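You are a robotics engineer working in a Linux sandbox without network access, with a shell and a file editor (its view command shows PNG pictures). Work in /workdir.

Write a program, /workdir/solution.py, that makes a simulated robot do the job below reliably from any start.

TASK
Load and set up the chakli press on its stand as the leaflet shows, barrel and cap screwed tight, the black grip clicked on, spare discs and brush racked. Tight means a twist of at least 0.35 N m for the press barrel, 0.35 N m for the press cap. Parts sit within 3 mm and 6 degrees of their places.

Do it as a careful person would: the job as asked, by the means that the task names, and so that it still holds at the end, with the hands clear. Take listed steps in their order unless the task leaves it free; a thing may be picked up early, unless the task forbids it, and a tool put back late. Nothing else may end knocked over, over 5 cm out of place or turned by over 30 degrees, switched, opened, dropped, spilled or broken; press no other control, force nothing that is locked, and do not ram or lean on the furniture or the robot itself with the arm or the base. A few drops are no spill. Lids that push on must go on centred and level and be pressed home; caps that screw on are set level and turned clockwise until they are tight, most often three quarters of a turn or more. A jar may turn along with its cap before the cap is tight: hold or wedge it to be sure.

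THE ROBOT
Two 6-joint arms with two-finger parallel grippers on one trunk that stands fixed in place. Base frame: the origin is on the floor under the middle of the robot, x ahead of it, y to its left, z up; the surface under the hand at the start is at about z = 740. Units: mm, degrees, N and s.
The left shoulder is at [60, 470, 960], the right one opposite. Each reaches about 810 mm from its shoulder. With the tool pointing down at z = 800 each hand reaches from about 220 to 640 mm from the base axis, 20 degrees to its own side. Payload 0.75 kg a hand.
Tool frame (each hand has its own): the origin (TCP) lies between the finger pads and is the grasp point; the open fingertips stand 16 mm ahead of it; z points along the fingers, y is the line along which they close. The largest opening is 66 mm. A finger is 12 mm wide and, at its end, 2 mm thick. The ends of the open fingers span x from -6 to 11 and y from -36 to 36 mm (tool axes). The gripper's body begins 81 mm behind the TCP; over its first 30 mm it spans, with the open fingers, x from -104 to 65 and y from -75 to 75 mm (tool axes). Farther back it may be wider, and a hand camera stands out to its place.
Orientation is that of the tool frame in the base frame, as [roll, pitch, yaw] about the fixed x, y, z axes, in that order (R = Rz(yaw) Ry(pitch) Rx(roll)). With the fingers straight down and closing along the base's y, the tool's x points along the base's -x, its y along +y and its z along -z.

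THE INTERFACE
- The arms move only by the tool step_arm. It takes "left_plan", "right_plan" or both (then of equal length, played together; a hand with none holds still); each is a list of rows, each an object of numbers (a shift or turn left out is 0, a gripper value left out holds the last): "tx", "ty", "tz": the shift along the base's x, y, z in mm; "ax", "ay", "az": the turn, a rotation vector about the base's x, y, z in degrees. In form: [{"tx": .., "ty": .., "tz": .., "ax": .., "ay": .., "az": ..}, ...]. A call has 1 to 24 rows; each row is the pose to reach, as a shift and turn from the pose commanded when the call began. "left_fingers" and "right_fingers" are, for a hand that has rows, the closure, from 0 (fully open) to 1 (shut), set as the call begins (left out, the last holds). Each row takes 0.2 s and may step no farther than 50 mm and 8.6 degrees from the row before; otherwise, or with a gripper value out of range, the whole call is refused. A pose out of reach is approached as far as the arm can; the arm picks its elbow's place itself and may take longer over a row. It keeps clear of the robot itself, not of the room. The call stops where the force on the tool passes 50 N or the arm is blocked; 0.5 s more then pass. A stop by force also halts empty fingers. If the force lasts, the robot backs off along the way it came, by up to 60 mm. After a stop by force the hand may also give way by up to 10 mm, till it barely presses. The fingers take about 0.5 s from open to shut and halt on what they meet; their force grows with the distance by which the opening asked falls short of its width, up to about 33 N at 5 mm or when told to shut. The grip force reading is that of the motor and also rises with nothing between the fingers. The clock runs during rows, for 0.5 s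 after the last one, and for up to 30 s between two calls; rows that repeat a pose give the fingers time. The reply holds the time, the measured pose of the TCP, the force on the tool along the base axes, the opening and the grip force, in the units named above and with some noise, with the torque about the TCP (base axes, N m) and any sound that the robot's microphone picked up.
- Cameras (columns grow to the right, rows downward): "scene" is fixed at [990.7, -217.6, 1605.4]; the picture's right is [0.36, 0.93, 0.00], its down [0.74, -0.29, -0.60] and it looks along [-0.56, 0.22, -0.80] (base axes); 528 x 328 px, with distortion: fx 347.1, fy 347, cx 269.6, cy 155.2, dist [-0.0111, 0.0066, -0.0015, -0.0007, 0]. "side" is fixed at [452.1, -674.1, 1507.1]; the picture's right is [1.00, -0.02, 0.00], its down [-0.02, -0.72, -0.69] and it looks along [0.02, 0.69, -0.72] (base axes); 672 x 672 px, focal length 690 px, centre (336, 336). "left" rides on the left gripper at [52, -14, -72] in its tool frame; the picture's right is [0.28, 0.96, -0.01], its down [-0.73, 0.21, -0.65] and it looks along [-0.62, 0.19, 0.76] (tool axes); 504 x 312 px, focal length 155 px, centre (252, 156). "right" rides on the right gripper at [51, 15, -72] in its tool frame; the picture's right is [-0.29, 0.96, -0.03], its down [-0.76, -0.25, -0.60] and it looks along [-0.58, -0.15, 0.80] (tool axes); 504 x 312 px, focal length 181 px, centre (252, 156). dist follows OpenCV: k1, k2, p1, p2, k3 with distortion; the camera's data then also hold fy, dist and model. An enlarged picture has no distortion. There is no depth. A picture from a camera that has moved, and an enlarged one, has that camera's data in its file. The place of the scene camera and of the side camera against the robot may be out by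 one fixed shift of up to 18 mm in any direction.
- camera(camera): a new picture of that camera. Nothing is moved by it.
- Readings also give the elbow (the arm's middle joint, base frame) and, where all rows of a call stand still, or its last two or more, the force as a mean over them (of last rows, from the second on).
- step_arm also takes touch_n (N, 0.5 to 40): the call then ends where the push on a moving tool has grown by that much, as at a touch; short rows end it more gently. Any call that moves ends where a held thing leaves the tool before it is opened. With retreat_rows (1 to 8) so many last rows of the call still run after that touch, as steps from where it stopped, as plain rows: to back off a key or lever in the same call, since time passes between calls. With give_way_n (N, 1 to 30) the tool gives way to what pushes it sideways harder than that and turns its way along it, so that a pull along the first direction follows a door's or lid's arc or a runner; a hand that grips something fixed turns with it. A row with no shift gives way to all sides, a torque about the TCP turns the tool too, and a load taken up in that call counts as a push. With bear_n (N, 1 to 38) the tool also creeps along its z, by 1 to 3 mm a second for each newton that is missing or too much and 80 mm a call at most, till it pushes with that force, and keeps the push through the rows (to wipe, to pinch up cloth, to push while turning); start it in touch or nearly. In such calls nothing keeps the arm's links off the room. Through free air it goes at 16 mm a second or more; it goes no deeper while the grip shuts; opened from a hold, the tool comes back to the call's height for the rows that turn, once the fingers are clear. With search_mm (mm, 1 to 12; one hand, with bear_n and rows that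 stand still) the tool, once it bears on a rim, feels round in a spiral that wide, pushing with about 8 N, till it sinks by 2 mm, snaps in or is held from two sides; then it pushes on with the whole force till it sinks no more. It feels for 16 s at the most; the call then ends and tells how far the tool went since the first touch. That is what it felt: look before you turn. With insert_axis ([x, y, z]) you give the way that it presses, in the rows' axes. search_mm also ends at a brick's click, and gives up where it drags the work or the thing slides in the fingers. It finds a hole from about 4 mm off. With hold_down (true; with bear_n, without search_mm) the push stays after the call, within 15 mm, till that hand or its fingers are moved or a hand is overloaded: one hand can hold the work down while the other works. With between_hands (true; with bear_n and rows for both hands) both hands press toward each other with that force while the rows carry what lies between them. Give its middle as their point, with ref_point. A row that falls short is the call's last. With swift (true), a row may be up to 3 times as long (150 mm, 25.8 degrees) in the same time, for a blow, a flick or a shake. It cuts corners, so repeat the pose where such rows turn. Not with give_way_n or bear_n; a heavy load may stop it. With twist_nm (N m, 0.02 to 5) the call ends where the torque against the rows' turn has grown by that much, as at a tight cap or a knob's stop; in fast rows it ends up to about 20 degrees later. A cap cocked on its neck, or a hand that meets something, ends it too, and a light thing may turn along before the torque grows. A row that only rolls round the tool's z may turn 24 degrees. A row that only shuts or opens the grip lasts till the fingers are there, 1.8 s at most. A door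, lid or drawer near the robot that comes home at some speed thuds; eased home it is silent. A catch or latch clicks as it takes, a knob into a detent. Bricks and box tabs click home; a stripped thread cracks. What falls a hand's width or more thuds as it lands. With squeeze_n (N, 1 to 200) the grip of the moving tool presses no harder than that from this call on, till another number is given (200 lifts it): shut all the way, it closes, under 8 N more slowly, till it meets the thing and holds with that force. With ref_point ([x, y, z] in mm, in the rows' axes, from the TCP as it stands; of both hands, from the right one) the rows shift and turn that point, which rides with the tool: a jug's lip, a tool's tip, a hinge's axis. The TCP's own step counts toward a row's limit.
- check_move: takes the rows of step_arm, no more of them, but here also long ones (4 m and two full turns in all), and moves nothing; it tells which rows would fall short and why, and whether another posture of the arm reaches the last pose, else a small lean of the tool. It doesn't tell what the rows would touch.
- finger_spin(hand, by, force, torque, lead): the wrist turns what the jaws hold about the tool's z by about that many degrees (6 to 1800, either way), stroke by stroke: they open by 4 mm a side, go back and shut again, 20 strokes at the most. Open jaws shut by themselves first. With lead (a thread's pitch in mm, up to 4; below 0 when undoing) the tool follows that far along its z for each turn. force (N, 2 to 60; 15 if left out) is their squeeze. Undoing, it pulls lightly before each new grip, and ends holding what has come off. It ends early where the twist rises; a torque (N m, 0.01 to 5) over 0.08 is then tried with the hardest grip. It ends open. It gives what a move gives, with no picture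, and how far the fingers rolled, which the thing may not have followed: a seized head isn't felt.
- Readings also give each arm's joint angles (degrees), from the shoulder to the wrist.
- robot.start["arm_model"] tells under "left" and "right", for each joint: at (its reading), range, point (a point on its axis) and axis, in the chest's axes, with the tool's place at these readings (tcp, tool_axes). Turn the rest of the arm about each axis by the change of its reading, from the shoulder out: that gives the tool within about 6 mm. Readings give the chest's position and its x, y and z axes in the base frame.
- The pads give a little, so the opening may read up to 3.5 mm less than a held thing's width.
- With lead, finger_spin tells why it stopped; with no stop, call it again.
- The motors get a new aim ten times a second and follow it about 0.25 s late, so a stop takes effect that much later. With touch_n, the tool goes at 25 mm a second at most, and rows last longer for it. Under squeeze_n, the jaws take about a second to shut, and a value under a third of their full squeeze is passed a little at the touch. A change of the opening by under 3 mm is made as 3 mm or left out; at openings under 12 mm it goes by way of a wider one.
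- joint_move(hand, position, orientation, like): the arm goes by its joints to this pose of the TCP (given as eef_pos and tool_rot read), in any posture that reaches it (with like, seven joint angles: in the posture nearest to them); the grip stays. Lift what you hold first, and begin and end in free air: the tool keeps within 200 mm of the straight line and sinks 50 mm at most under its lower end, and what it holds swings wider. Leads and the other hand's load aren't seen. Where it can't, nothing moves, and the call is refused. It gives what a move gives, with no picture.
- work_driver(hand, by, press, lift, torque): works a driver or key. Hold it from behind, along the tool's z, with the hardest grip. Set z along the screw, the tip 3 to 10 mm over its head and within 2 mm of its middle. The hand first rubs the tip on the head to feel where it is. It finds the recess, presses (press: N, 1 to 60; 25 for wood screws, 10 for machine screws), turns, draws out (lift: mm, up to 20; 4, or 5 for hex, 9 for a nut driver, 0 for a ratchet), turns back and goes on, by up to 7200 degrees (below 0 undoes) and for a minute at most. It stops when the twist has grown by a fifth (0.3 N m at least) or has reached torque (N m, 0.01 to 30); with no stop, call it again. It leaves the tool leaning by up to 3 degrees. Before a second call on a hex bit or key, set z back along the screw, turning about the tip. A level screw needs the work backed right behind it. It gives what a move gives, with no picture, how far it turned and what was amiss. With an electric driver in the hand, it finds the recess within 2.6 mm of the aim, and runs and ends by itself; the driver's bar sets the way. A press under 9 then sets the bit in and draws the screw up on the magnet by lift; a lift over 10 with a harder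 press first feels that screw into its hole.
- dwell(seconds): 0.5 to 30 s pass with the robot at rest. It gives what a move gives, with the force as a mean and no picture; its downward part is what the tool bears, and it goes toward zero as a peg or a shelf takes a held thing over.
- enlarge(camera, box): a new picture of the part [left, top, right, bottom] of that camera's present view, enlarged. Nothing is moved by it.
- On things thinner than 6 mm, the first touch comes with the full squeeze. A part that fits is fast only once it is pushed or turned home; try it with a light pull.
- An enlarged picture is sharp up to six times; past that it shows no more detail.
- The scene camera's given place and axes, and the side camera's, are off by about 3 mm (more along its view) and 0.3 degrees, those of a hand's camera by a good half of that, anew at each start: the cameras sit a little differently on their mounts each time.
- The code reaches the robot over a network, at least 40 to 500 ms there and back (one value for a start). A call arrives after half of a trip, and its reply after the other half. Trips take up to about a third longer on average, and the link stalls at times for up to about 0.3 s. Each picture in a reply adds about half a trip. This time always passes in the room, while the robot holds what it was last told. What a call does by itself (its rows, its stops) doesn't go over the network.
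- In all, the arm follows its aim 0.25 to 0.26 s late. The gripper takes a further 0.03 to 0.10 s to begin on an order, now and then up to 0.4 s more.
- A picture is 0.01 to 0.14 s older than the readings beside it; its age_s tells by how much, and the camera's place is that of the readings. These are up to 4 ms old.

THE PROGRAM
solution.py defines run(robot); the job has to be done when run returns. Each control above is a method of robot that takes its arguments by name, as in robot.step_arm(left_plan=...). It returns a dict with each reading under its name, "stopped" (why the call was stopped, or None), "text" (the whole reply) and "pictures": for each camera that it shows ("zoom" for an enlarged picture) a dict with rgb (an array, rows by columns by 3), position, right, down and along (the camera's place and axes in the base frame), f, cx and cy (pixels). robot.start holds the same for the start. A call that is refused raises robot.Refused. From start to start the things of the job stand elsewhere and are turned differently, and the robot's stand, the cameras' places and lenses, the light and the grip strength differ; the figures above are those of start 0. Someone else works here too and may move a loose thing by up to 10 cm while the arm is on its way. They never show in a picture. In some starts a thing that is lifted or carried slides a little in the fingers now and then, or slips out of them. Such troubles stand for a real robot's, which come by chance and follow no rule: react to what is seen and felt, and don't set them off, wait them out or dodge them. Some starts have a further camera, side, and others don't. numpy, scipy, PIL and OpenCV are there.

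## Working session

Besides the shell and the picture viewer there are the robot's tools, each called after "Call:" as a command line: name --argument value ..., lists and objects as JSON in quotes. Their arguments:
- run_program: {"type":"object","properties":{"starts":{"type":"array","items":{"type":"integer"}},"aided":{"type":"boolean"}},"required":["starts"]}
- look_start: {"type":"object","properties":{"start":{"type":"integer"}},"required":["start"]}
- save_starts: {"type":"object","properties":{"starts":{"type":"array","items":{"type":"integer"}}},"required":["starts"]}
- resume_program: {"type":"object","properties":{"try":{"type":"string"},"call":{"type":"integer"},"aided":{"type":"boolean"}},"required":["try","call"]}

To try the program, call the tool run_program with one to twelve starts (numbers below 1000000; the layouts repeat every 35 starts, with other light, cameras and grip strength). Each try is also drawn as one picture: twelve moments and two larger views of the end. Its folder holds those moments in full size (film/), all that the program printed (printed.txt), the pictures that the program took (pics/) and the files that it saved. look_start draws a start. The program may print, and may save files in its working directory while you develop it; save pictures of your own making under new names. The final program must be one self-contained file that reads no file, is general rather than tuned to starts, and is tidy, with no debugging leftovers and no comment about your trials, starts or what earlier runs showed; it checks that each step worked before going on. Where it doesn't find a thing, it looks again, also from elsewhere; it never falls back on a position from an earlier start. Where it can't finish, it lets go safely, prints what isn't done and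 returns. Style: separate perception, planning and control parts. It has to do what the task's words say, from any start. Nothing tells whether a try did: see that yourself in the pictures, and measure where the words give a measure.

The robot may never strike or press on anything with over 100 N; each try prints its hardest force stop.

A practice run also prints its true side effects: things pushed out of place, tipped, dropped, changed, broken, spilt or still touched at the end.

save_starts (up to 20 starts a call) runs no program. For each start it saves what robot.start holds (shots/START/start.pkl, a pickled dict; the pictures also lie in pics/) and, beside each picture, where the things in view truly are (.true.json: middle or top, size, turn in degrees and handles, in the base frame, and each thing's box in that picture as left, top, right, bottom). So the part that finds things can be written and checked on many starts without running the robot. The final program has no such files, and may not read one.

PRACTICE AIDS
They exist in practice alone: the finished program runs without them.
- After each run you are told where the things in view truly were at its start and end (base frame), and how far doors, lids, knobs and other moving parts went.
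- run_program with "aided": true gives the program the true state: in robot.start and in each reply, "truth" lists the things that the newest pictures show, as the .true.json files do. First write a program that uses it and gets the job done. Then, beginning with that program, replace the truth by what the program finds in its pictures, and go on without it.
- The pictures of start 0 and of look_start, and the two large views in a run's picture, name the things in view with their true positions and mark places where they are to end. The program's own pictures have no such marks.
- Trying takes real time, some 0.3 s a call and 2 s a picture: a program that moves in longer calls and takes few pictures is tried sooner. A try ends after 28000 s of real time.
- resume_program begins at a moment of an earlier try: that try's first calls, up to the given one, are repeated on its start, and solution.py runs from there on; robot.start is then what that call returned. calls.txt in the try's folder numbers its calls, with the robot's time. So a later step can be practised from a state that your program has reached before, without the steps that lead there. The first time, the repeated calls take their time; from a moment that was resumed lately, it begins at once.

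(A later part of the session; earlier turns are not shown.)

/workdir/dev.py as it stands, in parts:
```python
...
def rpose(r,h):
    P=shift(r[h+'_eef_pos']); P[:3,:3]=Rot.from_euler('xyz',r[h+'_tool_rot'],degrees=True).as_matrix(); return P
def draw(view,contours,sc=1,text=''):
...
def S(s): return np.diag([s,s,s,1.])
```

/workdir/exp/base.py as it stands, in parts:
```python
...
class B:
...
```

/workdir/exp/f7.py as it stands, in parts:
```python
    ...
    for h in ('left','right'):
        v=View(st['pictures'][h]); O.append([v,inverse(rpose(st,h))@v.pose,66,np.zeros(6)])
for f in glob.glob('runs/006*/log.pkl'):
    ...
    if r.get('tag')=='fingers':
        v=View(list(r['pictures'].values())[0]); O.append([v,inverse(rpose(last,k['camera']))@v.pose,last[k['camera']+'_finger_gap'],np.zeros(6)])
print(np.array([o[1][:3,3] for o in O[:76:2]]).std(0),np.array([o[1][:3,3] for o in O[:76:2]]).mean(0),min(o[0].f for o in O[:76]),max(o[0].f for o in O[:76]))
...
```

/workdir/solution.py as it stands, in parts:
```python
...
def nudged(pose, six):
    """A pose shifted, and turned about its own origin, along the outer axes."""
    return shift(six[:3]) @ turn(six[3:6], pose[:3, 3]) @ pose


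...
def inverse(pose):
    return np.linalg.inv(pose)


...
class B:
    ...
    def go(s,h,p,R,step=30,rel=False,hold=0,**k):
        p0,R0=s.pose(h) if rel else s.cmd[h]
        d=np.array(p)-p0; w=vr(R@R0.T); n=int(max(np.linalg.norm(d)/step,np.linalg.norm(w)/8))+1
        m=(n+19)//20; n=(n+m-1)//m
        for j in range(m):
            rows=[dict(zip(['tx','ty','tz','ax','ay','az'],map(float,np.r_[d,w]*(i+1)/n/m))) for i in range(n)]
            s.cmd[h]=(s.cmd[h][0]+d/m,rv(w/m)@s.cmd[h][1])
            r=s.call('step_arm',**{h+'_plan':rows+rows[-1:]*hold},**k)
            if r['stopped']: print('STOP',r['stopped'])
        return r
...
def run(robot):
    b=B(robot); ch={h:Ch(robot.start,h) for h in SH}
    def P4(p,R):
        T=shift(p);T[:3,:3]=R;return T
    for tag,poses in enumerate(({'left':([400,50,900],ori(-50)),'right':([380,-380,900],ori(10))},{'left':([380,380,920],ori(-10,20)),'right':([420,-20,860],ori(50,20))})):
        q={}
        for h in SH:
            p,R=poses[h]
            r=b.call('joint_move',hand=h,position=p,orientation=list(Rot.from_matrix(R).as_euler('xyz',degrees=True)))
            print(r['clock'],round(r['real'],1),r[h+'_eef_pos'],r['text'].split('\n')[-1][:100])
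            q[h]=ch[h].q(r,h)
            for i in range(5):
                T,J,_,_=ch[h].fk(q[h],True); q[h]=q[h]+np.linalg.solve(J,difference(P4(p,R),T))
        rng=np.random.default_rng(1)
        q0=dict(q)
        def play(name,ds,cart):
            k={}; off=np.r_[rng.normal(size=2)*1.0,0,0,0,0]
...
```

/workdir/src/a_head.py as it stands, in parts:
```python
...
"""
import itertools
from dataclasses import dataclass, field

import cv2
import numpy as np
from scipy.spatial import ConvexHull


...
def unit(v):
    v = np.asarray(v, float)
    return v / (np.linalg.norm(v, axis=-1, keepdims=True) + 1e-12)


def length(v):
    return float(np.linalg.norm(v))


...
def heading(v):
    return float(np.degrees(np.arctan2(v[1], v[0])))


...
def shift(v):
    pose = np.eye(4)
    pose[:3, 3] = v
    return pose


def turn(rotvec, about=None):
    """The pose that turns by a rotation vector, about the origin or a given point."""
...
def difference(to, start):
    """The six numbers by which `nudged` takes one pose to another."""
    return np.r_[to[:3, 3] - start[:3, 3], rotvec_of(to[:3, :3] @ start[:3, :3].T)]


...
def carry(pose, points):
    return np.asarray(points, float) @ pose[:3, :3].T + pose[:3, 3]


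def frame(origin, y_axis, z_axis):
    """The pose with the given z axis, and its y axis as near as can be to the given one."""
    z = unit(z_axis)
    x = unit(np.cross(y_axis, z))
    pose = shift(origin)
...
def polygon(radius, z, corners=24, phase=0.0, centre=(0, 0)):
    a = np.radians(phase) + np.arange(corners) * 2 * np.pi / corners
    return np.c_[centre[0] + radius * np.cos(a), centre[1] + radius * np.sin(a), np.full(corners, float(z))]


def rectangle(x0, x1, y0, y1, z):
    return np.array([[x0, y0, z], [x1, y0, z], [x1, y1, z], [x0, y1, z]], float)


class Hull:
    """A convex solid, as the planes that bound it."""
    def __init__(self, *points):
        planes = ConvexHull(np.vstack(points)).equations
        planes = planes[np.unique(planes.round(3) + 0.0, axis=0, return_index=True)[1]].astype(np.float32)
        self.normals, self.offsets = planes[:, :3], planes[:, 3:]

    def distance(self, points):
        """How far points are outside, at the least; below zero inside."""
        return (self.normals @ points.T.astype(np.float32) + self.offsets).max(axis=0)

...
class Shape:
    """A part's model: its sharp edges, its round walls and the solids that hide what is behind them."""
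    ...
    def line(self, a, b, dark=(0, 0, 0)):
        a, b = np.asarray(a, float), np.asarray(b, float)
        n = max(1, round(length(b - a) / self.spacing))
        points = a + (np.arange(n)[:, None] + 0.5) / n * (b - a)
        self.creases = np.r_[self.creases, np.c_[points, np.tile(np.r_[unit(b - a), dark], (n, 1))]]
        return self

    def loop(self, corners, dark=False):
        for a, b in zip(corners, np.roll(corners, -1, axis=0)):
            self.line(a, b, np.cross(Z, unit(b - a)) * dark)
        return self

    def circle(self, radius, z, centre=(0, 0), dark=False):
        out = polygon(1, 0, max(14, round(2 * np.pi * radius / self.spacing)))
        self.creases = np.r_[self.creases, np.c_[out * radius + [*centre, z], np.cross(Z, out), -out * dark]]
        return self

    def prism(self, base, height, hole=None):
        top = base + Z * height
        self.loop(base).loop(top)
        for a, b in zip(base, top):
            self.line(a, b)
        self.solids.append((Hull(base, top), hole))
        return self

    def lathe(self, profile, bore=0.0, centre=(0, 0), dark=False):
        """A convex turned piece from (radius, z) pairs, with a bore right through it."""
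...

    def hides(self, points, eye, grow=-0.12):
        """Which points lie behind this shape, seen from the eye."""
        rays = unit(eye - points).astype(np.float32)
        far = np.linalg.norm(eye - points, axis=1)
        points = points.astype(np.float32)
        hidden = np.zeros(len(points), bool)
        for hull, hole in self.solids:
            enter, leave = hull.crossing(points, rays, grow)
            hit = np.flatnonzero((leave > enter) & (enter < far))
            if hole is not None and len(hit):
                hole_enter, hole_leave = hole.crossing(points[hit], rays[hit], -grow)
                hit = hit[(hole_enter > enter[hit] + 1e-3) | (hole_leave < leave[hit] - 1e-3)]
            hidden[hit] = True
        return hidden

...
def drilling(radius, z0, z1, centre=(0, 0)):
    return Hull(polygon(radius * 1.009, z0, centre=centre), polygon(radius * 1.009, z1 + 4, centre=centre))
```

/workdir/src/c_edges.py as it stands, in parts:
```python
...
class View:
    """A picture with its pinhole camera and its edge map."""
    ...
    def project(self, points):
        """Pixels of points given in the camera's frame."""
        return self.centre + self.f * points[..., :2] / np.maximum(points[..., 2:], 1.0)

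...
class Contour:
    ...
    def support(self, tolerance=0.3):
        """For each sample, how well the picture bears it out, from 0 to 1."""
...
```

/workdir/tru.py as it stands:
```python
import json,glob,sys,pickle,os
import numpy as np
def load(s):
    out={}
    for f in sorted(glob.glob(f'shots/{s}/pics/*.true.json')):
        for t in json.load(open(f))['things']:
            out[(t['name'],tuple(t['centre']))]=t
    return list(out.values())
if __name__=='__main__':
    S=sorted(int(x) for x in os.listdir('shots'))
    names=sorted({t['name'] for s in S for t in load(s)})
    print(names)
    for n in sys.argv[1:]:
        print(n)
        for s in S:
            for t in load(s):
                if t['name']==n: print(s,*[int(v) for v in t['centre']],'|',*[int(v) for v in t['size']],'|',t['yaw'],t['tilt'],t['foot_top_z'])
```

View /workdir/v/a.jpg

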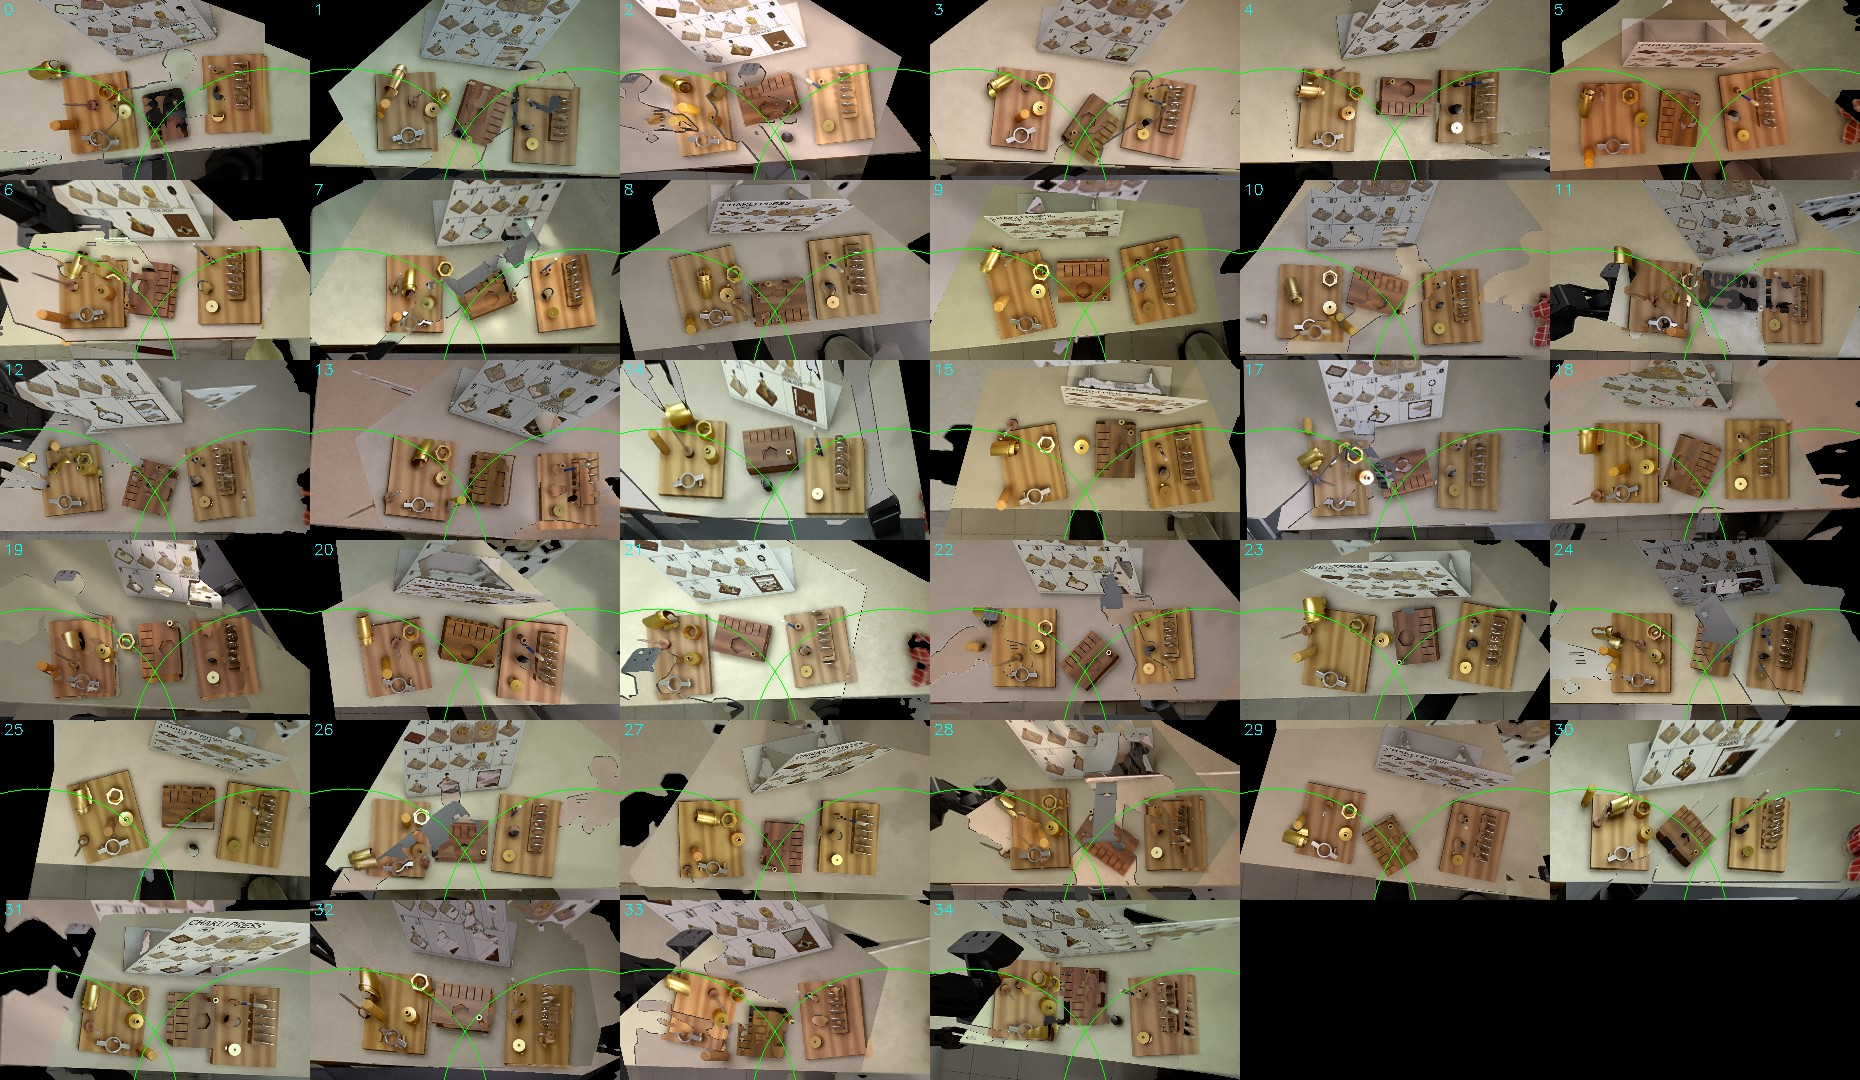

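```bash
cd /workdir && df -h . | tail -1; cat > /tmp/m.py <<'E'
import sys; sys.path.insert(0,'/workdir')
from dev import *
from tru import load
out=[]
for s in range(39):
    if s==16: continue
    T=load(s); w=[]
    for t in T:
        if t['name']=='steel press disc':
            c=np.array(t['centre'])-[60,-470,960]; u=turn(Z*t['yaw'])[:3,0]
            w.append([min(length(c+225*(Z*np.cos(a)+u*np.sin(a))) for a in np.radians(np.linspace(-m,m,21))) for m in (0,40)]+[t['yaw']])
    w=np.array(w); out.append(f"{s}:{w[:,0].max():.0f}/{w[:,1].max():.0f} y{w[:,2].min():.0f}..{w[:,2].max():.0f}")
print(' | '.join(out))
for n in sorted({t['name'] for t in T}):
    r=[]
    for s in range(35):
        if s==16: continue
        for t in load(s):
            if t['name']==n: r.append(min(np.hypot(t['centre'][0]-60,t['centre'][1]-y) for y in(470,-470)))
    print(n,np.sort(r)[[0,len(r)//2,-3,-2,-1]].round())
E
python /tmp/m.py
```

```text
/dev/vda        252G  2.0G   80G   3% /
0:588/580 y92..92 | 1:467/443 y87..87 | 2:559/545 y97..97 | 3:479/429 y78..78 | 4:531/499 y87..87 | 5:586/553 y98..98 | 6:538/522 y91..91 | 7:503/503 y98..98 | 8:609/598 y97..97 | 9:580/577 y83..102 | 10:489/451 y94..94 | 11:446/434 y88..88 | 12:495/479 y98..98 | 13:426/426 y86..92 | 14:502/463 y90..90 | 15:570/569 y97..103 | 17:524/494 y87..87 | 18:596/556 y90..90 | 19:527/515 y98..98 | 20:499/453 y84..84 | 21:605/581 y87..103 | 22:555/549 y94..96 | 23:527/502 y79..79 | 24:500/462 y82..82 | 25:528/514 y81..81 | 26:517/466 y83..83 | 27:498/464 y86..86 | 28:489/483 y89..92 | 29:460/419 y78..79 | 30:523/466 y86..86 | 31:454/439 y87..88 | 32:463/433 y79..87 | 33:522/492 y95..95 | 34:509/495 y93..93 | 35:588/580 y92..92 | 36:467/443 y87..87 | 37:559/545 y97..97 | 38:479/429 y78..78
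black palm grip [340. 461. 546. 553. 559.]
blue disc brush [406. 532. 598. 605. 612.]
brass star disc [267. 391. 456. 464. 474.]
dough roll [246. 422. 542. 548. 585.]
press barrel [295. 504. 571. 572. 601.]
press cap [383. 490. 585. 624. 680.]
press plunger [280. 449. 572. 573. 616.]
press stand [503. 580. 644. 650. 650.]
six sided press ring [484. 569. 610. 611. 632.]
steel press disc [261. 445. 594. 603. 608.]
steel wing grip [280. 368. 406. 419. 467.]
```

```bash
cd /workdir && python - <<'E'
s=open('src/a_head.py').read()
s=s.replace('''import itertools
from dataclasses import dataclass, field

import cv2
import numpy as np
from scipy.spatial import ConvexHull
''','''import copy
import itertools
from dataclasses import dataclass, field

import cv2
import numpy as np
from scipy.optimize import least_squares
from scipy.spatial import ConvexHull
''')
s=s.replace('''    return np.asarray(points, float) @ pose[:3, :3].T + pose[:3, 3]
''','''    return np.asarray(points, float) @ pose[:3, :3].T + pose[:3, 3]


def carry_all(poses, points):
    """The points under each of many poses."""
    return points @ poses[..., :3, :3].swapaxes(-1, -2) + poses[..., None, :3, 3]
''')
s=s.replace('''        planes = ConvexHull(np.vstack(points)).equations
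''','''        self.corners = np.vstack(points)
        planes = ConvexHull(self.corners).equations
''')
s=s.replace('''    def distance(self, points):
        """How far points are outside, at the least; below zero inside."""''','''    def scaled(self, scale):
        return Hull(self.corners * scale)

    def distance(self, points):
        """How far points are outside, at the least; below zero inside."""''')
s=s.replace('''    def hides(self, points, eye, grow=-0.12):''','''    def scaled(self, scale):
        shape = Shape(self.spacing)
        shape.creases = self.creases * np.repeat([scale, 1], [3, 6])
        shape.walls = self.walls * np.repeat([scale, 1], [4, 2])
        shape.solids = [(hull.scaled(scale), hole and hole.scaled(scale)) for hull, hole in self.solids]
        return shape

    def hides(self, points, eye, grow=-0.12):''')
open('src/a_head.py','w').write(s)
E
cat > src/b_models.py <<'E'


# ============================================================================ models of the things

# Sizes are those of a press of scale 1; the scale of the press at hand is measured.
STAND_HALF = np.array([100.0, 75.0])
STAND_HEIGHT = 26.0                     # the stand's own frame has its origin in the middle of its top
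POCKET = np.array([0.0, -30.0, -7.0])   # middle of the six-sided pocket's floor
POCKET_APOTHEM = 29.6
SOCKET = np.array([80.0, -52.0, 0.0])
SOCKET_HEIGHT = 19.7
SLOTS = [np.array([28.0 * (i - 2.5), 46.0, 0.0]) for i in range(6)]
BOARD_HEIGHT = 12.0
TIP = 16.0                              # how far the fingertips stand ahead of the TCP
WIDEST = 66.0


def hexagon(apothem, z, centre=(0, 0)):
    return polygon(apothem / np.cos(np.pi / 6), z, 6, 30, centre)


def stand_shape():
    (x, y), middle = STAND_HALF, POCKET[:2]
    floor, rim, above = (hexagon(POCKET_APOTHEM, z, middle) for z in (POCKET[2], 0, 5))
    shape = Shape(4).prism(rectangle(-x, x, -y, y, -23.3), 23.3, Hull(floor, above)).loop(rim, dark=True).loop(floor)
    for x, y, _ in SLOTS:
        shape.loop(rectangle(x - 1.75, x + 1.75, y - 22, y + 22, 0), dark=True)
    return shape.lathe([(9.5, 0), (9.5, SOCKET_HEIGHT)], 5.5, SOCKET[:2]).circle(6.8, SOCKET_HEIGHT, SOCKET[:2])


def disc_shape():
    return Shape(2).lathe([(22.5, 0), (22.5, 2.4)])


def star_shape():
    return disc_shape().loop(np.stack([polygon(7.9, 2.4, 6), polygon(3.3, 2.4, 6, 30)], axis=1).reshape(-1, 3))


def ring_shape():
    shape = Shape().prism(hexagon(29, 0), 17.8, drilling(24.1, -1, 18))
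    shape.solids.append((Hull(polygon(28, 0), polygon(28, 5.6)), drilling(18.8, -1, 18)))
    return shape.circle(24.1, 17.8).circle(24.1, 5.6).circle(18.8, 5.6).circle(18.8, 0)


def barrel_shape():
    shape = Shape().circle(21.8, 0).circle(21.8, 88)
    for radius, z0, z1 in ((23.75, 0, 66), (28, 66, 70), (23.75, 70, 88)):
        shape.lathe([(radius, z0), (radius, z1)], 21.8)
    return shape


def dough_shape():
    return Shape().lathe([(15, 0), (18, 3), (18, 55.2), (15, 58.2)])


def plunger_shape():
    shape = Shape().lathe([(19.5, 0), (19.5, 9.3)]).lathe([(4.8, 9.3), (4.8, 74)])
    return shape.lathe([(3.3, 74), (3.3, 84.4), (2, 88)])


def wing_shape():
    shape = Shape().lathe([(30, 0.7), (30, 5.3)], 24.8).circle(24.8, 0.7).circle(24.8, 5.3)
    for side in (1, -1):
        low, high = (rectangle(side * 28.8, side * 61.3, -8.3, 8.3, z) for z in (0.7, 5.3))
        for corners in (low, high):
            for a, b in zip(corners, corners[1:]):
                shape.line(a, b)
        shape.solids.append((Hull(low, high), None))
    return shape


def cap_shape():
    shape = Shape().lathe([(28, 0), (28, 15.5), (27, 19.8), (9.95, 20.8)], 6.2)
    return shape.lathe([(9.95, 20.8), (9.95, 28)], 6.2).circle(6.2, 28).circle(5.6, 16.7)


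def grip_shape():
    return Shape().lathe([(12, 0), (18.2, 4.9), (21, 16.8), (19.15, 24.1)])


def brush_shape():
    return Shape().lathe([(4.9, 0), (4.9, 60.3)]).lathe([(5.7, 60.3), (7, 62.7), (7, 80), (4.8, 85)])


def fingers_shape(gap):
    """Both fingers in the tool's frame: the edges that stand out against the room, and what they hide."""
    shape = Shape(1.5)
    for side in (1, -1):
        def at(*points):
            return (np.array(points, float) + [0, gap / 2, 0]) * [1, side, 1]
        front, outer, back, heel, knee, inside = at((9.05, -0.27, TIP), (9.05, 0.95, TIP), (-0.55, -0.27, TIP),
                                                    (-23.7, 5.9, -50), (19.4, 23, -35), (2, 10, -30))
        for a, b in ((outer, (outer + 2 * knee) / 3), (front, back), (back, heel)):
            shape.line(a, b, unit(inside - a))
        bulge = [(17.4 + 11.3 * c, y, -49.3 + 11.3 * s) for c, s, _ in polygon(1, 0, 12) for y in (5, 25)]
        carriage = [(x, y, z) for x in (-24, 23) for y in (5, 28) for z in (-53, -95)]
        wedge = [front, outer, back, heel, knee, *at((19.4, 4, -35), (-23.7, 24, -50))]
        shape.solids += [(Hull(wedge), None), (Hull(at(*bulge, (-10, 5, -58))), None), (Hull(at(*carriage)), None)]
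    return shape
E
cat > src/d_kinematics.py <<'E'


# ============================================================================ model of an arm

JOINTS = [0, 1, 3, 4, 5, 6]     # of the seven readings, the third is no joint


def spin(axis, angles):
    """Rotation matrices about y (axis 1) or z (axis 2) for an array of angles."""
    a = np.radians(angles)
    i, j = (axis + 1) % 3, (axis + 2) % 3
    matrices = np.zeros(np.shape(a) + (3, 3))
    matrices[..., axis, axis] = 1
    matrices[..., i, i] = matrices[..., j, j] = np.cos(a)
    matrices[..., j, i] = np.sin(a)
    matrices[..., i, j] = -np.sin(a)
    return matrices


class Chain:
    """An arm's kinematics: waist, shoulder, elbow and a spherical wrist. All methods take arrays of postures."""

    def __init__(self, model, tcp):
        points = np.array(model["point"], float)
        upper = points[3] - points[1]
        outward = spin(2, -model["at"][0])[:, 0]
        self.shoulder = np.array(tcp) - model["tcp"] + points[1]
        self.upper, self.fore = length(upper), length(points[5] - points[3])
        self.hand = length(model["tcp"] - points[5])
        self.crank = heading([upper[2], upper @ outward]) - model["at"][1]
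        self.low, self.high = np.array(model["range"], float)[JOINTS].T

    def links(self, q):
        """The elbow, the wrist and the tool's pose."""
        q = np.moveaxis(np.asarray(q, float), -1, 0)
        waist = spin(2, -q[0])
        forearm = waist @ spin(1, q[1] + q[2])
        elbow = self.shoulder + self.upper * (waist @ spin(1, q[1] + self.crank))[..., 2]
        wrist = elbow + self.fore * forearm[..., 2]
        pose = np.zeros(q.shape[1:] + (4, 4))
        pose[..., :3, :3] = forearm @ spin(2, -q[3]) @ spin(1, q[4]) @ spin(2, -q[5])
        pose[..., :3, 3] = wrist + self.hand * pose[..., :3, 2]
        pose[..., 3, 3] = 1
        return elbow, wrist, pose

    def pose(self, q):
        return self.links(q)[2]

    def reach(self, bend):
        """How far the wrist is from the shoulder with the elbow bent by this angle."""
        return np.sqrt(self.upper ** 2 + self.fore ** 2 + 2 * self.upper * self.fore * np.cos(np.radians(bend)))

    def within_reach(self, poses, bend=30):
        """The poses, drawn level toward the shoulder as far as the elbow needs to stay bent."""
        poses = np.array(poses, float)
        wrist = poses[..., :3, 3] - self.hand * poses[..., :3, 2] - self.shoulder
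        allowed = np.sqrt(np.maximum(self.reach(bend) ** 2 - wrist[..., 2] ** 2, 1e4))
        excess = np.maximum(np.linalg.norm(wrist[..., :2], axis=-1) - allowed, 0)
        poses[..., :2, 3] -= unit(wrist[..., :2]) * excess[..., None]
        return poses

    def solve(self, poses):
        """Joint angles for poses, elbow up and wrist bent forward; out of reach the elbow comes out straight."""
        x, y, z = np.moveaxis(poses[..., :3, 3] - self.hand * poses[..., :3, 2] - self.shoulder, -1, 0)
        a, b = self.upper, self.fore
        bend = np.arccos(np.clip((x * x + y * y + z * z - a * a - b * b) / (2 * a * b), -1, 1))
        rise = np.arctan2(np.hypot(x, y), z) - np.arctan2(b * np.sin(bend), a + b * np.cos(bend))
        waist, rise, bend = np.degrees([-np.arctan2(y, x), rise, bend])
        m = (spin(2, -waist) @ spin(1, rise + bend)).swapaxes(-1, -2) @ poses[..., :3, :3]
        wrist = np.degrees([-np.arctan2(m[..., 1, 2], m[..., 0, 2]), np.arccos(np.clip(m[..., 2, 2], -1, 1)),
                            -np.arctan2(m[..., 2, 1], -m[..., 2, 0])])
        return np.stack([waist, rise - self.crank, bend + self.crank, *wrist], axis=-1)

    def jacobian(self, q):
        """The TCP's shift (mm) and turn (degrees) for one degree of each joint."""
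        here, *moved = self.pose(q + 0.01 * np.eye(7, 6, -1))
        return np.array([difference(pose, here) for pose in moved]).T / 0.01

    def torques(self, q, force, torque=(0, 0, 0)):
        """The joint torques (N m) that make the tool exert this force and torque."""
        jacobian = self.jacobian(q)
        return np.degrees(jacobian[:3].T) @ force / 1000 + jacobian[3:].T @ torque

    def strain(self, q):
        """How awkward postures are: near a joint's end, a straight elbow or a straight wrist. Endless if too near."""
        room = np.minimum(q - self.low, self.high - q).min(axis=-1)
        bend, wrist = q[..., 2] - self.crank, q[..., 4]
        fold = 112 - 14 * (np.abs(q[..., 5]) > 110) - wrist
        cost = (np.maximum(50 - bend, 0) / 18) ** 2 + (np.maximum(45 - wrist, 0) / 18) ** 2
        cost += (np.maximum(25 - room, 0) / 18) ** 2 + (q[..., 3] / 150) ** 2 + (q[..., 5] / 350) ** 2
        return np.where((room > 7) & (bend > 22) & (wrist > 19) & (fold > 0), cost, np.inf)
E
python - <<'E'
import sys; sys.path.insert(0,'/workdir')
from dev import *
for s in (0,3,7,12):
  st=pickle.load(open(f'/workdir/shots/{s}/start.pkl','rb'))
  for h in('left','right'):
    c=Chain(st['arm_model'][h],st[h+'_eef_pos']); q=np.array(st['arm_model'][h]['at'])[JOINTS]
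    print(c.shoulder,np.array([c.upper,c.fore,c.hand,c.crank]),difference(c.pose(q),rpose(st,h)),abs(c.solve(c.pose(q))-q).max().round(5))
# stiffness
for run in ('007_start4','008_start8','005_start3'):
  L=pickle.load(open(f'/workdir/runs/{run}/log.pkl','rb')); st=L[0][2]
  for h in('left','right'):
    c=Chain(st['arm_model'][h],st[h+'_eef_pos']); A=[];B=[];E=[]
    for n,k,r in L[1:]:
        if 'touch_n' in k: break
        if h+'_eef_pos' not in r or not (h+'_plan' in k): continue
        P=shift(r['cmd'][h][0]);P[:3,:3]=r['cmd'][h][1]; q=np.array(r[h+'_joint angles'])[JOINTS]
        E.append(difference(c.pose(q),rpose(r,h)))
        if abs(c.solve(P)-q).max()<4: A.append(c.solve(P)-q); B.append(c.torques(q,r[h+'_ft_force'],r[h+'_ft_torque']))
    if len(A)>5:
        A=np.array(A);B=np.array(B); print(run,h,len(A),np.array([np.polyfit(A[:,j],B[:,j],1)[0] for j in range(6)]),np.array([np.corrcoef(A[:,j],B[:,j])[0,1] for j in range(6)]),np.mean(E,0)[:3])
E
```

```text
[ 60.1 470.  960.1] [305.86 300.02 199.73  11.22] [-0.09  0.04  0.01 -0.01 -0.   -0.04] 0.0
[  60.  -469.9  960. ] [305.83 299.98 199.72   8.57] [ -12.7  -200.68    5.82    0.8     0.04   -0.48] 0.0
[ 59.9 469.9 960. ] [305.85 300.   199.74  11.22] [-0.11  0.08 -0.01  0.03  0.04 -0.01] 0.0
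[  59.9 -470.   959.9] [305.85 299.96 199.82   9.87] [  -6.79 -244.6     0.47    0.42    0.03   -0.28] 0.0
[ 60.1 469.9 960.1] [305.81 300.04 199.73  11.23] [-0.02 -0.    0.01 -0.01  0.07 -0.05] 0.0
[  60.1 -470.   959.9] [305.81 300.   199.82  11.06] [  -0.79 -294.35   -0.06    0.77    0.01   -0.28] 0.0
[ 60.1 469.6 960. ] [305.83 299.99 199.73  11.23] [-0.09 -0.05 -0.04 -0.    0.07 -0.07] 0.0
[  59.9 -470.2  960. ] [305.85 300.01 199.72  -3.51] [ -61.09 -438.68   18.21    0.82    0.1    -0.28] 0.0
005_start3 left 13 [-0.08 -0.5   0.38  0.04 -0.45  0.01] [-0.18 -0.45  0.28  0.28 -0.39  0.35] [-0.11 -0.09  0.11]
```

```bash
cd /workdir && python - <<'E'
s=open('src/d_kinematics.py').read()
s=s.replace('''        outward = spin(2, -model["at"][0])[:, 0]
''','''        mirror = -np.sign(model["axis"][0][2])
        self.signs = np.array([mirror, 1, 1, mirror, 1, mirror])    # from the readings to the angles used here
        outward = spin(2, -mirror * model["at"][0])[:, 0]
''')
s=s.replace('''    def strain(self, q):''','''    def weight_torques(self, q):
        """Roughly the torque (N m) that the arm's own weight puts on each joint."""
        def energy(posture):
            elbow, wrist, pose = self.links(posture)
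            return 9.81e-3 * (1.1 * elbow[..., 2] + 0.7 * wrist[..., 2] + 0.7 * pose[..., 2, :] @ [-10, 0, -100, 1])
        q = np.asarray(q, float)[..., None, :]
        return (energy(q) - energy(q + 0.01 * np.eye(6))) / np.radians(0.01)

    def strain(self, q):''')
open('src/d_kinematics.py','w').write(s)
E
cat > src/g_control.py <<'E'


# ============================================================================ control

ROW_TIME = 0.2
ROW_KEYS = ("tx", "ty", "tz", "ax", "ay", "az")
STIFFNESS = np.array([0.6, 1.5, 1.5, 0.2, 0.5, 0.1])    # N m for each degree that a joint trails its command


class Lag:
    """Learns how far each joint stays behind its command: by its load and by the way that it last turned."""

    def __init__(self):
        # per joint: constant, times load, times direction, times direction and load
        self.terms = np.array([[0, 0, 0.25, 0], [0, -0.12, 0.1, 0.07], [0, -0.11, 0.3, 0.06],
                               [0, 0, 0.3, 0], [0, 0, 0.6, 0], [0, 0, 0.45, 0]], float)
        self.spread = np.array([np.diag([0.15, s, 0.15, s]) ** 2 for s in (0, 0.04, 0.04, 0.6, 0.4, 0.5)])

    @staticmethod
    def features(load, direction):
        return np.stack([np.ones_like(load), load, direction, direction * np.abs(load)], axis=-1)

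    def predict(self, load, direction):
        return (self.features(load, direction) * self.terms).sum(axis=-1)

    def learn(self, load, direction, lag, joints):
        for j in joints:
            f = self.features(load, direction)[j]
            self.spread[j] += np.diag([0.025, 0, 0.025, 0]) ** 2
            gain = self.spread[j] @ f / (f @ self.spread[j] @ f + 0.05 ** 2)
            self.terms[j] += gain * (lag[j] - f @ self.terms[j])
            self.spread[j] -= np.outer(gain, f @ self.spread[j])


class Arm:
    """One arm with its gripper and camera. Postures and poses are the true ones, as far as calibration knows."""

    def __init__(self, robot, name):
        self.robot, self.name = robot, name
        self.chain = Chain(robot.start["arm_model"][name], robot.start[f"{name}_eef_pos"])
        self.side = np.sign(self.chain.shoulder[1])
        self.offsets = np.zeros(6)
        self.read(robot.start)
        self.mount = inverse(self.pose) @ View(robot.start["pictures"][name]).pose
        self.command = self.measured
        self.command_known = False
        self.direction = np.zeros(6)
        self.lag = Lag()
        self.held = None        # (part, its pose in the tool's frame)

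    def read(self, reply):
        def value(key):
            return np.array(reply[f"{self.name}_{key}"], float)
        q = value("joint angles")[JOINTS] * self.chain.signs
        roll, pitch, yaw = value("tool_rot")
        pose = shift(value("eef_pos")) @ turn(Z * yaw) @ turn(Y * pitch) @ turn(X * roll)
        miss = np.r_[difference(pose, self.chain.pose(q)), np.zeros(6)]
        weights = np.repeat([0.4, 1, 1], [3, 3, 6])
        slopes = np.r_[self.chain.jacobian(q), np.eye(6)] * weights[:, None]
        self.measured = q + np.linalg.lstsq(slopes, miss * weights, rcond=None)[0]
        self.gap, self.force, self.torque = float(value("finger_gap")), value("ft_force"), value("ft_torque")

    @property
    def q(self):
        return self.measured + self.offsets

    @property
    def pose(self):
        return self.chain.pose(self.q)

    def call(self, control, **arguments):
        reply = getattr(self.robot, control)(**arguments)
        self.read(reply)
        return reply

    def send(self, commands, **options):
        """Run one row for each commanded posture."""
        for batch in np.array_split(commands, -(-len(commands) // 24)):
            start = self.chain.pose(self.command)
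            rows = [dict(zip(ROW_KEYS, difference(pose, start).round(3).tolist())) for pose in self.chain.pose(batch)]
            reply = self.call("step_arm", **{f"{self.name}_plan": rows}, **options)
            self.command = batch[-1]
            if reply["stopped"]:
                self.forget_command()
                break
        return reply

    def forget_command(self):
        """After the robot has set the command by itself, take it to be where the arm rests."""
        self.direction = np.zeros(6)
        self.command = self.commands_for(self.q, self.direction)
        self.command_known = False

    def commands_for(self, postures, directions):
        return postures - self.offsets + self.lag.predict(self.chain.weight_torques(postures), directions)

    def follow(self, path, speed, rest=1, learn=True, **options):
        """Move through postures that lie close together, easing in and out."""
        before = self.q
        postures = timed(self.chain, np.vstack([before, path]), speed)
        directions = []
        for step in np.diff(np.vstack([before, postures]), axis=0):
            self.direction = np.where(np.abs(step) > 0.04 / len(postures), np.sign(step), self.direction)
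            directions.append(self.direction)
        commands = self.commands_for(postures, np.array(directions))
        reply = self.send(short_steps(self.chain, [self.command, *commands, *[commands[-1]] * rest]), **options)
        note("lag", self.name, self.q, self.direction, self.command - self.measured, postures[-1], self.q - before, speed, self.command_known and learn)  # DEV
        if np.abs(self.q - postures[-1]).max() > 1.5:
            self.command_known = False
        if learn and self.command_known:
            moved = np.flatnonzero((self.q - before) * self.direction > 0.08)
            self.lag.learn(self.chain.weight_torques(self.q), self.direction, self.command - self.measured, moved)
        return reply

    def jump(self, q):
        """Go to a posture in free air by the joints, which also tells where the command stands."""
        self.direction = np.sign(q - self.q)
        command = self.commands_for(q, self.direction)
        m = self.chain.pose(command)
        angles = np.degrees([np.arctan2(m[2, 1], m[2, 2]), -np.arcsin(m[2, 0]), np.arctan2(m[1, 0], m[0, 0])])
        like = np.insert(command * self.chain.signs, 2, 0)
        reply = self.call("joint_move", hand=self.name, position=m[:3, 3].tolist(), orientation=angles.tolist(),
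                          like=like.tolist())
        self.command, self.command_known = command, not reply["stopped"]

    def line_to(self, pose, speed, **options):
        return self.follow(straight(self.chain, self.pose, pose), speed, **options)

    def set_gap(self, gap, rows=2, **options):
        closure = float(np.clip(1 - gap / WIDEST, 0, 1))
        return self.send(np.tile(self.command, (rows, 1)), **{f"{self.name}_fingers": closure}, **options)


def straight(chain, start, end):
    """Postures along the straight way between two poses."""
    six = difference(end, start)
    count = int(max(length(six[:3]) / 8, length(six[3:]) / 4)) + 1
    return chain.solve(chain.within_reach([nudged(start, six * (i + 1) / count) for i in range(count)], 18))


def row_lengths(chain, postures, longest, widest):
    """The steps between postures, counted in rows of the given length (mm) and turn (degrees)."""
    poses = chain.pose(postures)
    steps = np.array([difference(b, a) for a, b in zip(poses, poses[1:])])
    return np.maximum(np.linalg.norm(steps[:, :3], axis=1) / longest, np.linalg.norm(steps[:, 3:], axis=1) / widest)


def timed(chain, path, speed):
    """One posture for each row along a path, at this speed (mm/s) between a slow start and a slow end."""
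    lengths = row_lengths(chain, path, speed * ROW_TIME, min(7.0, speed / 8))
    marks = np.r_[0, np.cumsum(np.maximum(lengths, np.abs(np.diff(path, axis=0)).max(axis=1) / 10) + 1e-9)]
    rows = np.arange(int(marks[-1] + min(2.2, 2.5 * marks[-1])) + 1)
    pace = np.minimum(1, np.minimum((rows + 1) / 2, (rows[::-1] + 0.5) / 3.2))
    return np.array([np.interp(np.cumsum(pace) / pace.sum() * marks[-1], marks, joint) for joint in path.T]).T


def short_steps(chain, commands):
    """The commands after the first, with more put in where a row would step too far."""
    commands = np.array(commands)
    counts = row_lengths(chain, commands, 48, 8.3).astype(int) + 1
    return np.vstack([np.linspace(a, b, n + 1)[1:] for a, b, n in zip(commands, commands[1:], counts)])
E
cat > devhead.py <<'E'
import os
os.environ['OPENBLAS_NUM_THREADS']='1'; os.environ['OMP_NUM_THREADS']='1'
E
cat > devtail.py <<'E'

# ---- development wrapper
import pickle as _pk, time as _tm, traceback as _tb
np.set_printoptions(precision=2,suppress=True,linewidth=200)
class _Rec:
    def __init__(s,robot):
        s._r=robot; s.start=robot.start; s.Refused=robot.Refused; s.f=open('log.pkl','wb'); s.n=0; s.clock=0; s.truth={}; s.last=robot.start
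        s.t=open('log.txt','w'); s.put('start',{},robot.start)
    def put(s,n,k,r):
        r=dict(r)
        if r.get('pictures'): r['pictures']={c:{**p,'rgb':cv2.imencode('.png',np.ascontiguousarray(p['rgb']),[16,1])[1].tobytes()} for c,p in r['pictures'].items()}
        _pk.dump((n,k,r),s.f); s.f.flush()
    def __getattr__(s,n):
        def f(**k):
            s.n+=1
            try: r=getattr(s._r,n)(**k)
            except s.Refused as e:
                s.put(n,k,{'refused':str(e)}); say('REFUSED',n,str(e)[:200]); raise
            s.put(n,k,r); s.clock=r.get('clock',s.clock); s.last=r
            if r.get('stopped'): say('STOPPED',n,r['stopped'])
            for l in r.get('text','').split('\n'):
                if any(w in l.lower() for w in ('sound','heard','thud','click','crack')): say('SOUND',l[:200])
            return r
        return f
def note(kind,*a): _pk.dump(('note',kind,a),REC.f)
def say(*a): print(f'[{REC.n} {REC.clock:.0f}s cpu{_tm.process_time():.0f}]',*[round(float(x),2) if isinstance(x,(float,np.floating)) else x for x in a],file=REC.t,flush=True)
def show(tag,contours,text=''):
    v=contours[0].view; im=v.rgb.copy()
    for c in contours:
        for u,s in zip(c.pixels,c.support()): cv2.circle(im,tuple((u*16).astype(int)),12,(0,255,0) if s>.4 else (255,0,255),-1,cv2.LINE_AA,4)
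    cv2.putText(im,f'{REC.n} {tag} {text}',(3,14),0,.45,(0,255,255),1); os.makedirs('ov',exist_ok=True)
    cv2.imwrite(f'ov/{REC.n:04d}_{tag.replace(" ","_")}.jpg',im[...,::-1],[1,85])
_run=run
def run(robot):
    global REC
    cv2.setNumThreads(1)
    REC=_Rec(robot)
    try: _run(REC)
    except Exception:
        say(_tb.format_exc()); print('CRASH',_tb.format_exc()[-300:])
    import resource
    say('END mem',resource.getrusage(0).ru_maxrss//1024)
E
cat > build.py <<'E'
"""build.py [exp/eN.py | final]"""
import sys,glob,re
a=sys.argv[1] if len(sys.argv)>1 else ''
src=''.join(open(f).read() for f in sorted(glob.glob('/workdir/src/[a-z]_*.py')))
if a=='final': out=''.join(l for l in src.splitlines(True) if not l.rstrip().endswith('# DEV'))
else: out=open('/workdir/devhead.py').read()+src+('\n'+open(a).read() if a else '')+open('/workdir/devtail.py').read()
compile(out,'solution.py','exec'); open('/workdir/solution.py','w').write(out); print(len(out.splitlines()),'lines')
E
cat >> dev.py <<'E'
def note(*a): pass
def say(*a): print(*[round(float(x),2) if isinstance(x,(float,np.floating)) else x for x in a])
def show(*a): pass
def readlog(run,pics=True):
    if not os.path.isdir(run): run=glob.glob(f'/workdir/runs/{run}')[0]
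    f=open(run+'/log.pkl','rb')
    while True:
        try: n,k,r=pickle.load(f)
        except Exception: return
        if n!='note' and pics:
            for p in (r.get('pictures') or {}).values(): p['rgb']=cv2.imdecode(np.frombuffer(p['rgb'],np.uint8),1)
        yield n,k,r
E
cat > exp/e5.py <<'E'
DOWN=turn(Y*180)
def tool(p,yaw,lean=0): return shift(p)@turn(Z*yaw)@turn(-Y*lean)@DOWN
def jgo(a,P,speed=220):
    q=a.chain.solve(a.chain.within_reach(P)); a.follow(np.linspace(a.q,q,20)[1:],speed)
def zoom(a,k=2.2,ang=11):
    v=View(a.robot.start['pictures'][a.name]); u=v.project(a.mount[:3,:3].T@turn(-Y*ang)[:3,2]*100); h=v.size/2/k; u=np.clip(u,h,v.size-h)
    a.robot.enlarge(camera=a.name,box=[int(x) for x in np.r_[u-h,u+h]])
def pol(a,r,az,z): return np.r_[a.chain.shoulder[:2]+r*turn(-Z*az*a.side)[:2,0],z]
def run(robot):
    A=[Arm(robot,h) for h in ('left','right')]; rng=np.random.default_rng(1)
    t=[t for t in robot.start['truth'] if t['name']=='press stand'][0]; c=np.array(t['centre'])
    def park(a): a.jump(a.chain.solve(tool(pol(a,300,-20,1000),20*a.side)))
    for a in A: park(a)
    for cam in ('scene','side'):
        if cam in robot.start['pictures']: robot.camera(camera=cam)
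    for a in A:
        for i,az in enumerate((-5,20,45,65)):
            for r,lean in ((270,0),(400,0),(510,4))[::1-2*(i%2)]:
                if az==65: r,lean={270:(410,0),400:(520,4),510:(560,15)}[r]; az_=60
                else: az_=az
                jgo(a,tool(pol(a,r,az_,1040),-az_*a.side,lean)); note('survey',a.name); zoom(a)
        d=c-a.chain.shoulder; az=heading(d); r=np.hypot(*d[:2])
        for yaw,lean,dist in ((0,0,190),(80,0,170),(155,0,170),(0,25,150),(-80,0,170),(-155,0,170)):
            for extra in range(0,50,3):
                R=turn(Z*az)@turn(-Y*(lean+extra))@turn(Z*yaw)@DOWN
                P=shift(c)@R@shift(-(a.mount[:3,3]+turn(-Y*14)[:3,2]*(dist+72)))
                if a.chain.strain(a.chain.solve(P))<2.5: jgo(a,P); note('calib',a.name); zoom(a,2,14); break
        jgo(a,tool(pol(a,450,10,900),-10*a.side))
        note('fingers',a.name); zoom(a,2.5,28); a.set_gap(20); note('fingers',a.name); zoom(a,4,28); a.set_gap(66)
        for k in range(4):
            az=rng.uniform(0,40); P=tool(pol(a,rng.uniform(400,590),az,870),-az*a.side,rng.uniform(10,25)*(k%2))@turn(Z*rng.uniform(-90,90)); P=a.chain.within_reach(P,42)
            jgo(a,shift(Z*70)@P)
            for h,sp in ((25,80),(10,25),(3,15),(0,10),(-8,15)): a.line_to(shift(Z*h)@P,sp); say('err',h,difference(a.pose,shift(Z*h)@P))
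            for j in range(3): a.line_to(shift(Z*h)@P,10); say('again',difference(a.pose,shift(Z*h)@P))
            for j in range(3):
                for h2 in (h+4,h): a.line_to(shift(Z*h2)@P,15); say('peck',h2,difference(a.pose,shift(Z*h2)@P))
            a.line_to(shift(Z*40)@P,60); say('up',difference(a.pose,shift(Z*40)@P))
        park(a)
E
python build.py exp/e5.py; cat > /tmp/fake.py <<'E'
import sys,os; sys.path.insert(0,'/workdir'); os.chdir('/workdir')
import pickle; from tru import load
import solution as S, numpy as np
from scipy.spatial.transform import Rotation as Rot
class F:
    Refused=KeyError
    def __init__(s):
        s.start=pickle.load(open('/workdir/shots/10/start.pkl','rb')); s.start['truth']=load(10); s.r={k:v for k,v in s.start.items() if k!='pictures'}
        s.c={h:S.Chain(s.start['arm_model'][h],s.start[h+'_eef_pos']) for h in('left','right')}; s.P={}
    def set(s,h,P):
        s.P[h]=P; s.r[h+'_eef_pos']=P[:3,3]; s.r[h+'_tool_rot']=Rot.from_matrix(P[:3,:3]).as_euler('xyz',True); q=s.c[h].solve(P); s.r[h+'_joint angles']=np.insert(q*s.c[h].signs,2,0)
        if not s.c[h].strain(q)<9: print('strain',q)
        return s.r
    def joint_move(s,hand,position,orientation,like):
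        P=S.shift(position);P[:3,:3]=Rot.from_euler('xyz',orientation,True).as_matrix(); return s.set(hand,P)
    def step_arm(s,**k):
        h='left' if 'left_plan' in k else 'right'; s.r['clock']+=.8+.2*len(k[h+'_plan']); return s.set(h,S.nudged(s.P[h],np.array(list(k[h+'_plan'][-1].values()))))
    def camera(s,**k): return {}
    def enlarge(s,**k): s.r['clock']+=.5; return {}
f=F(); os.chdir('/tmp'); S.run(f); print(f.r['clock'])
E
python /tmp/fake.py | tail
```

```text
903 lines
383.59999999999997
```

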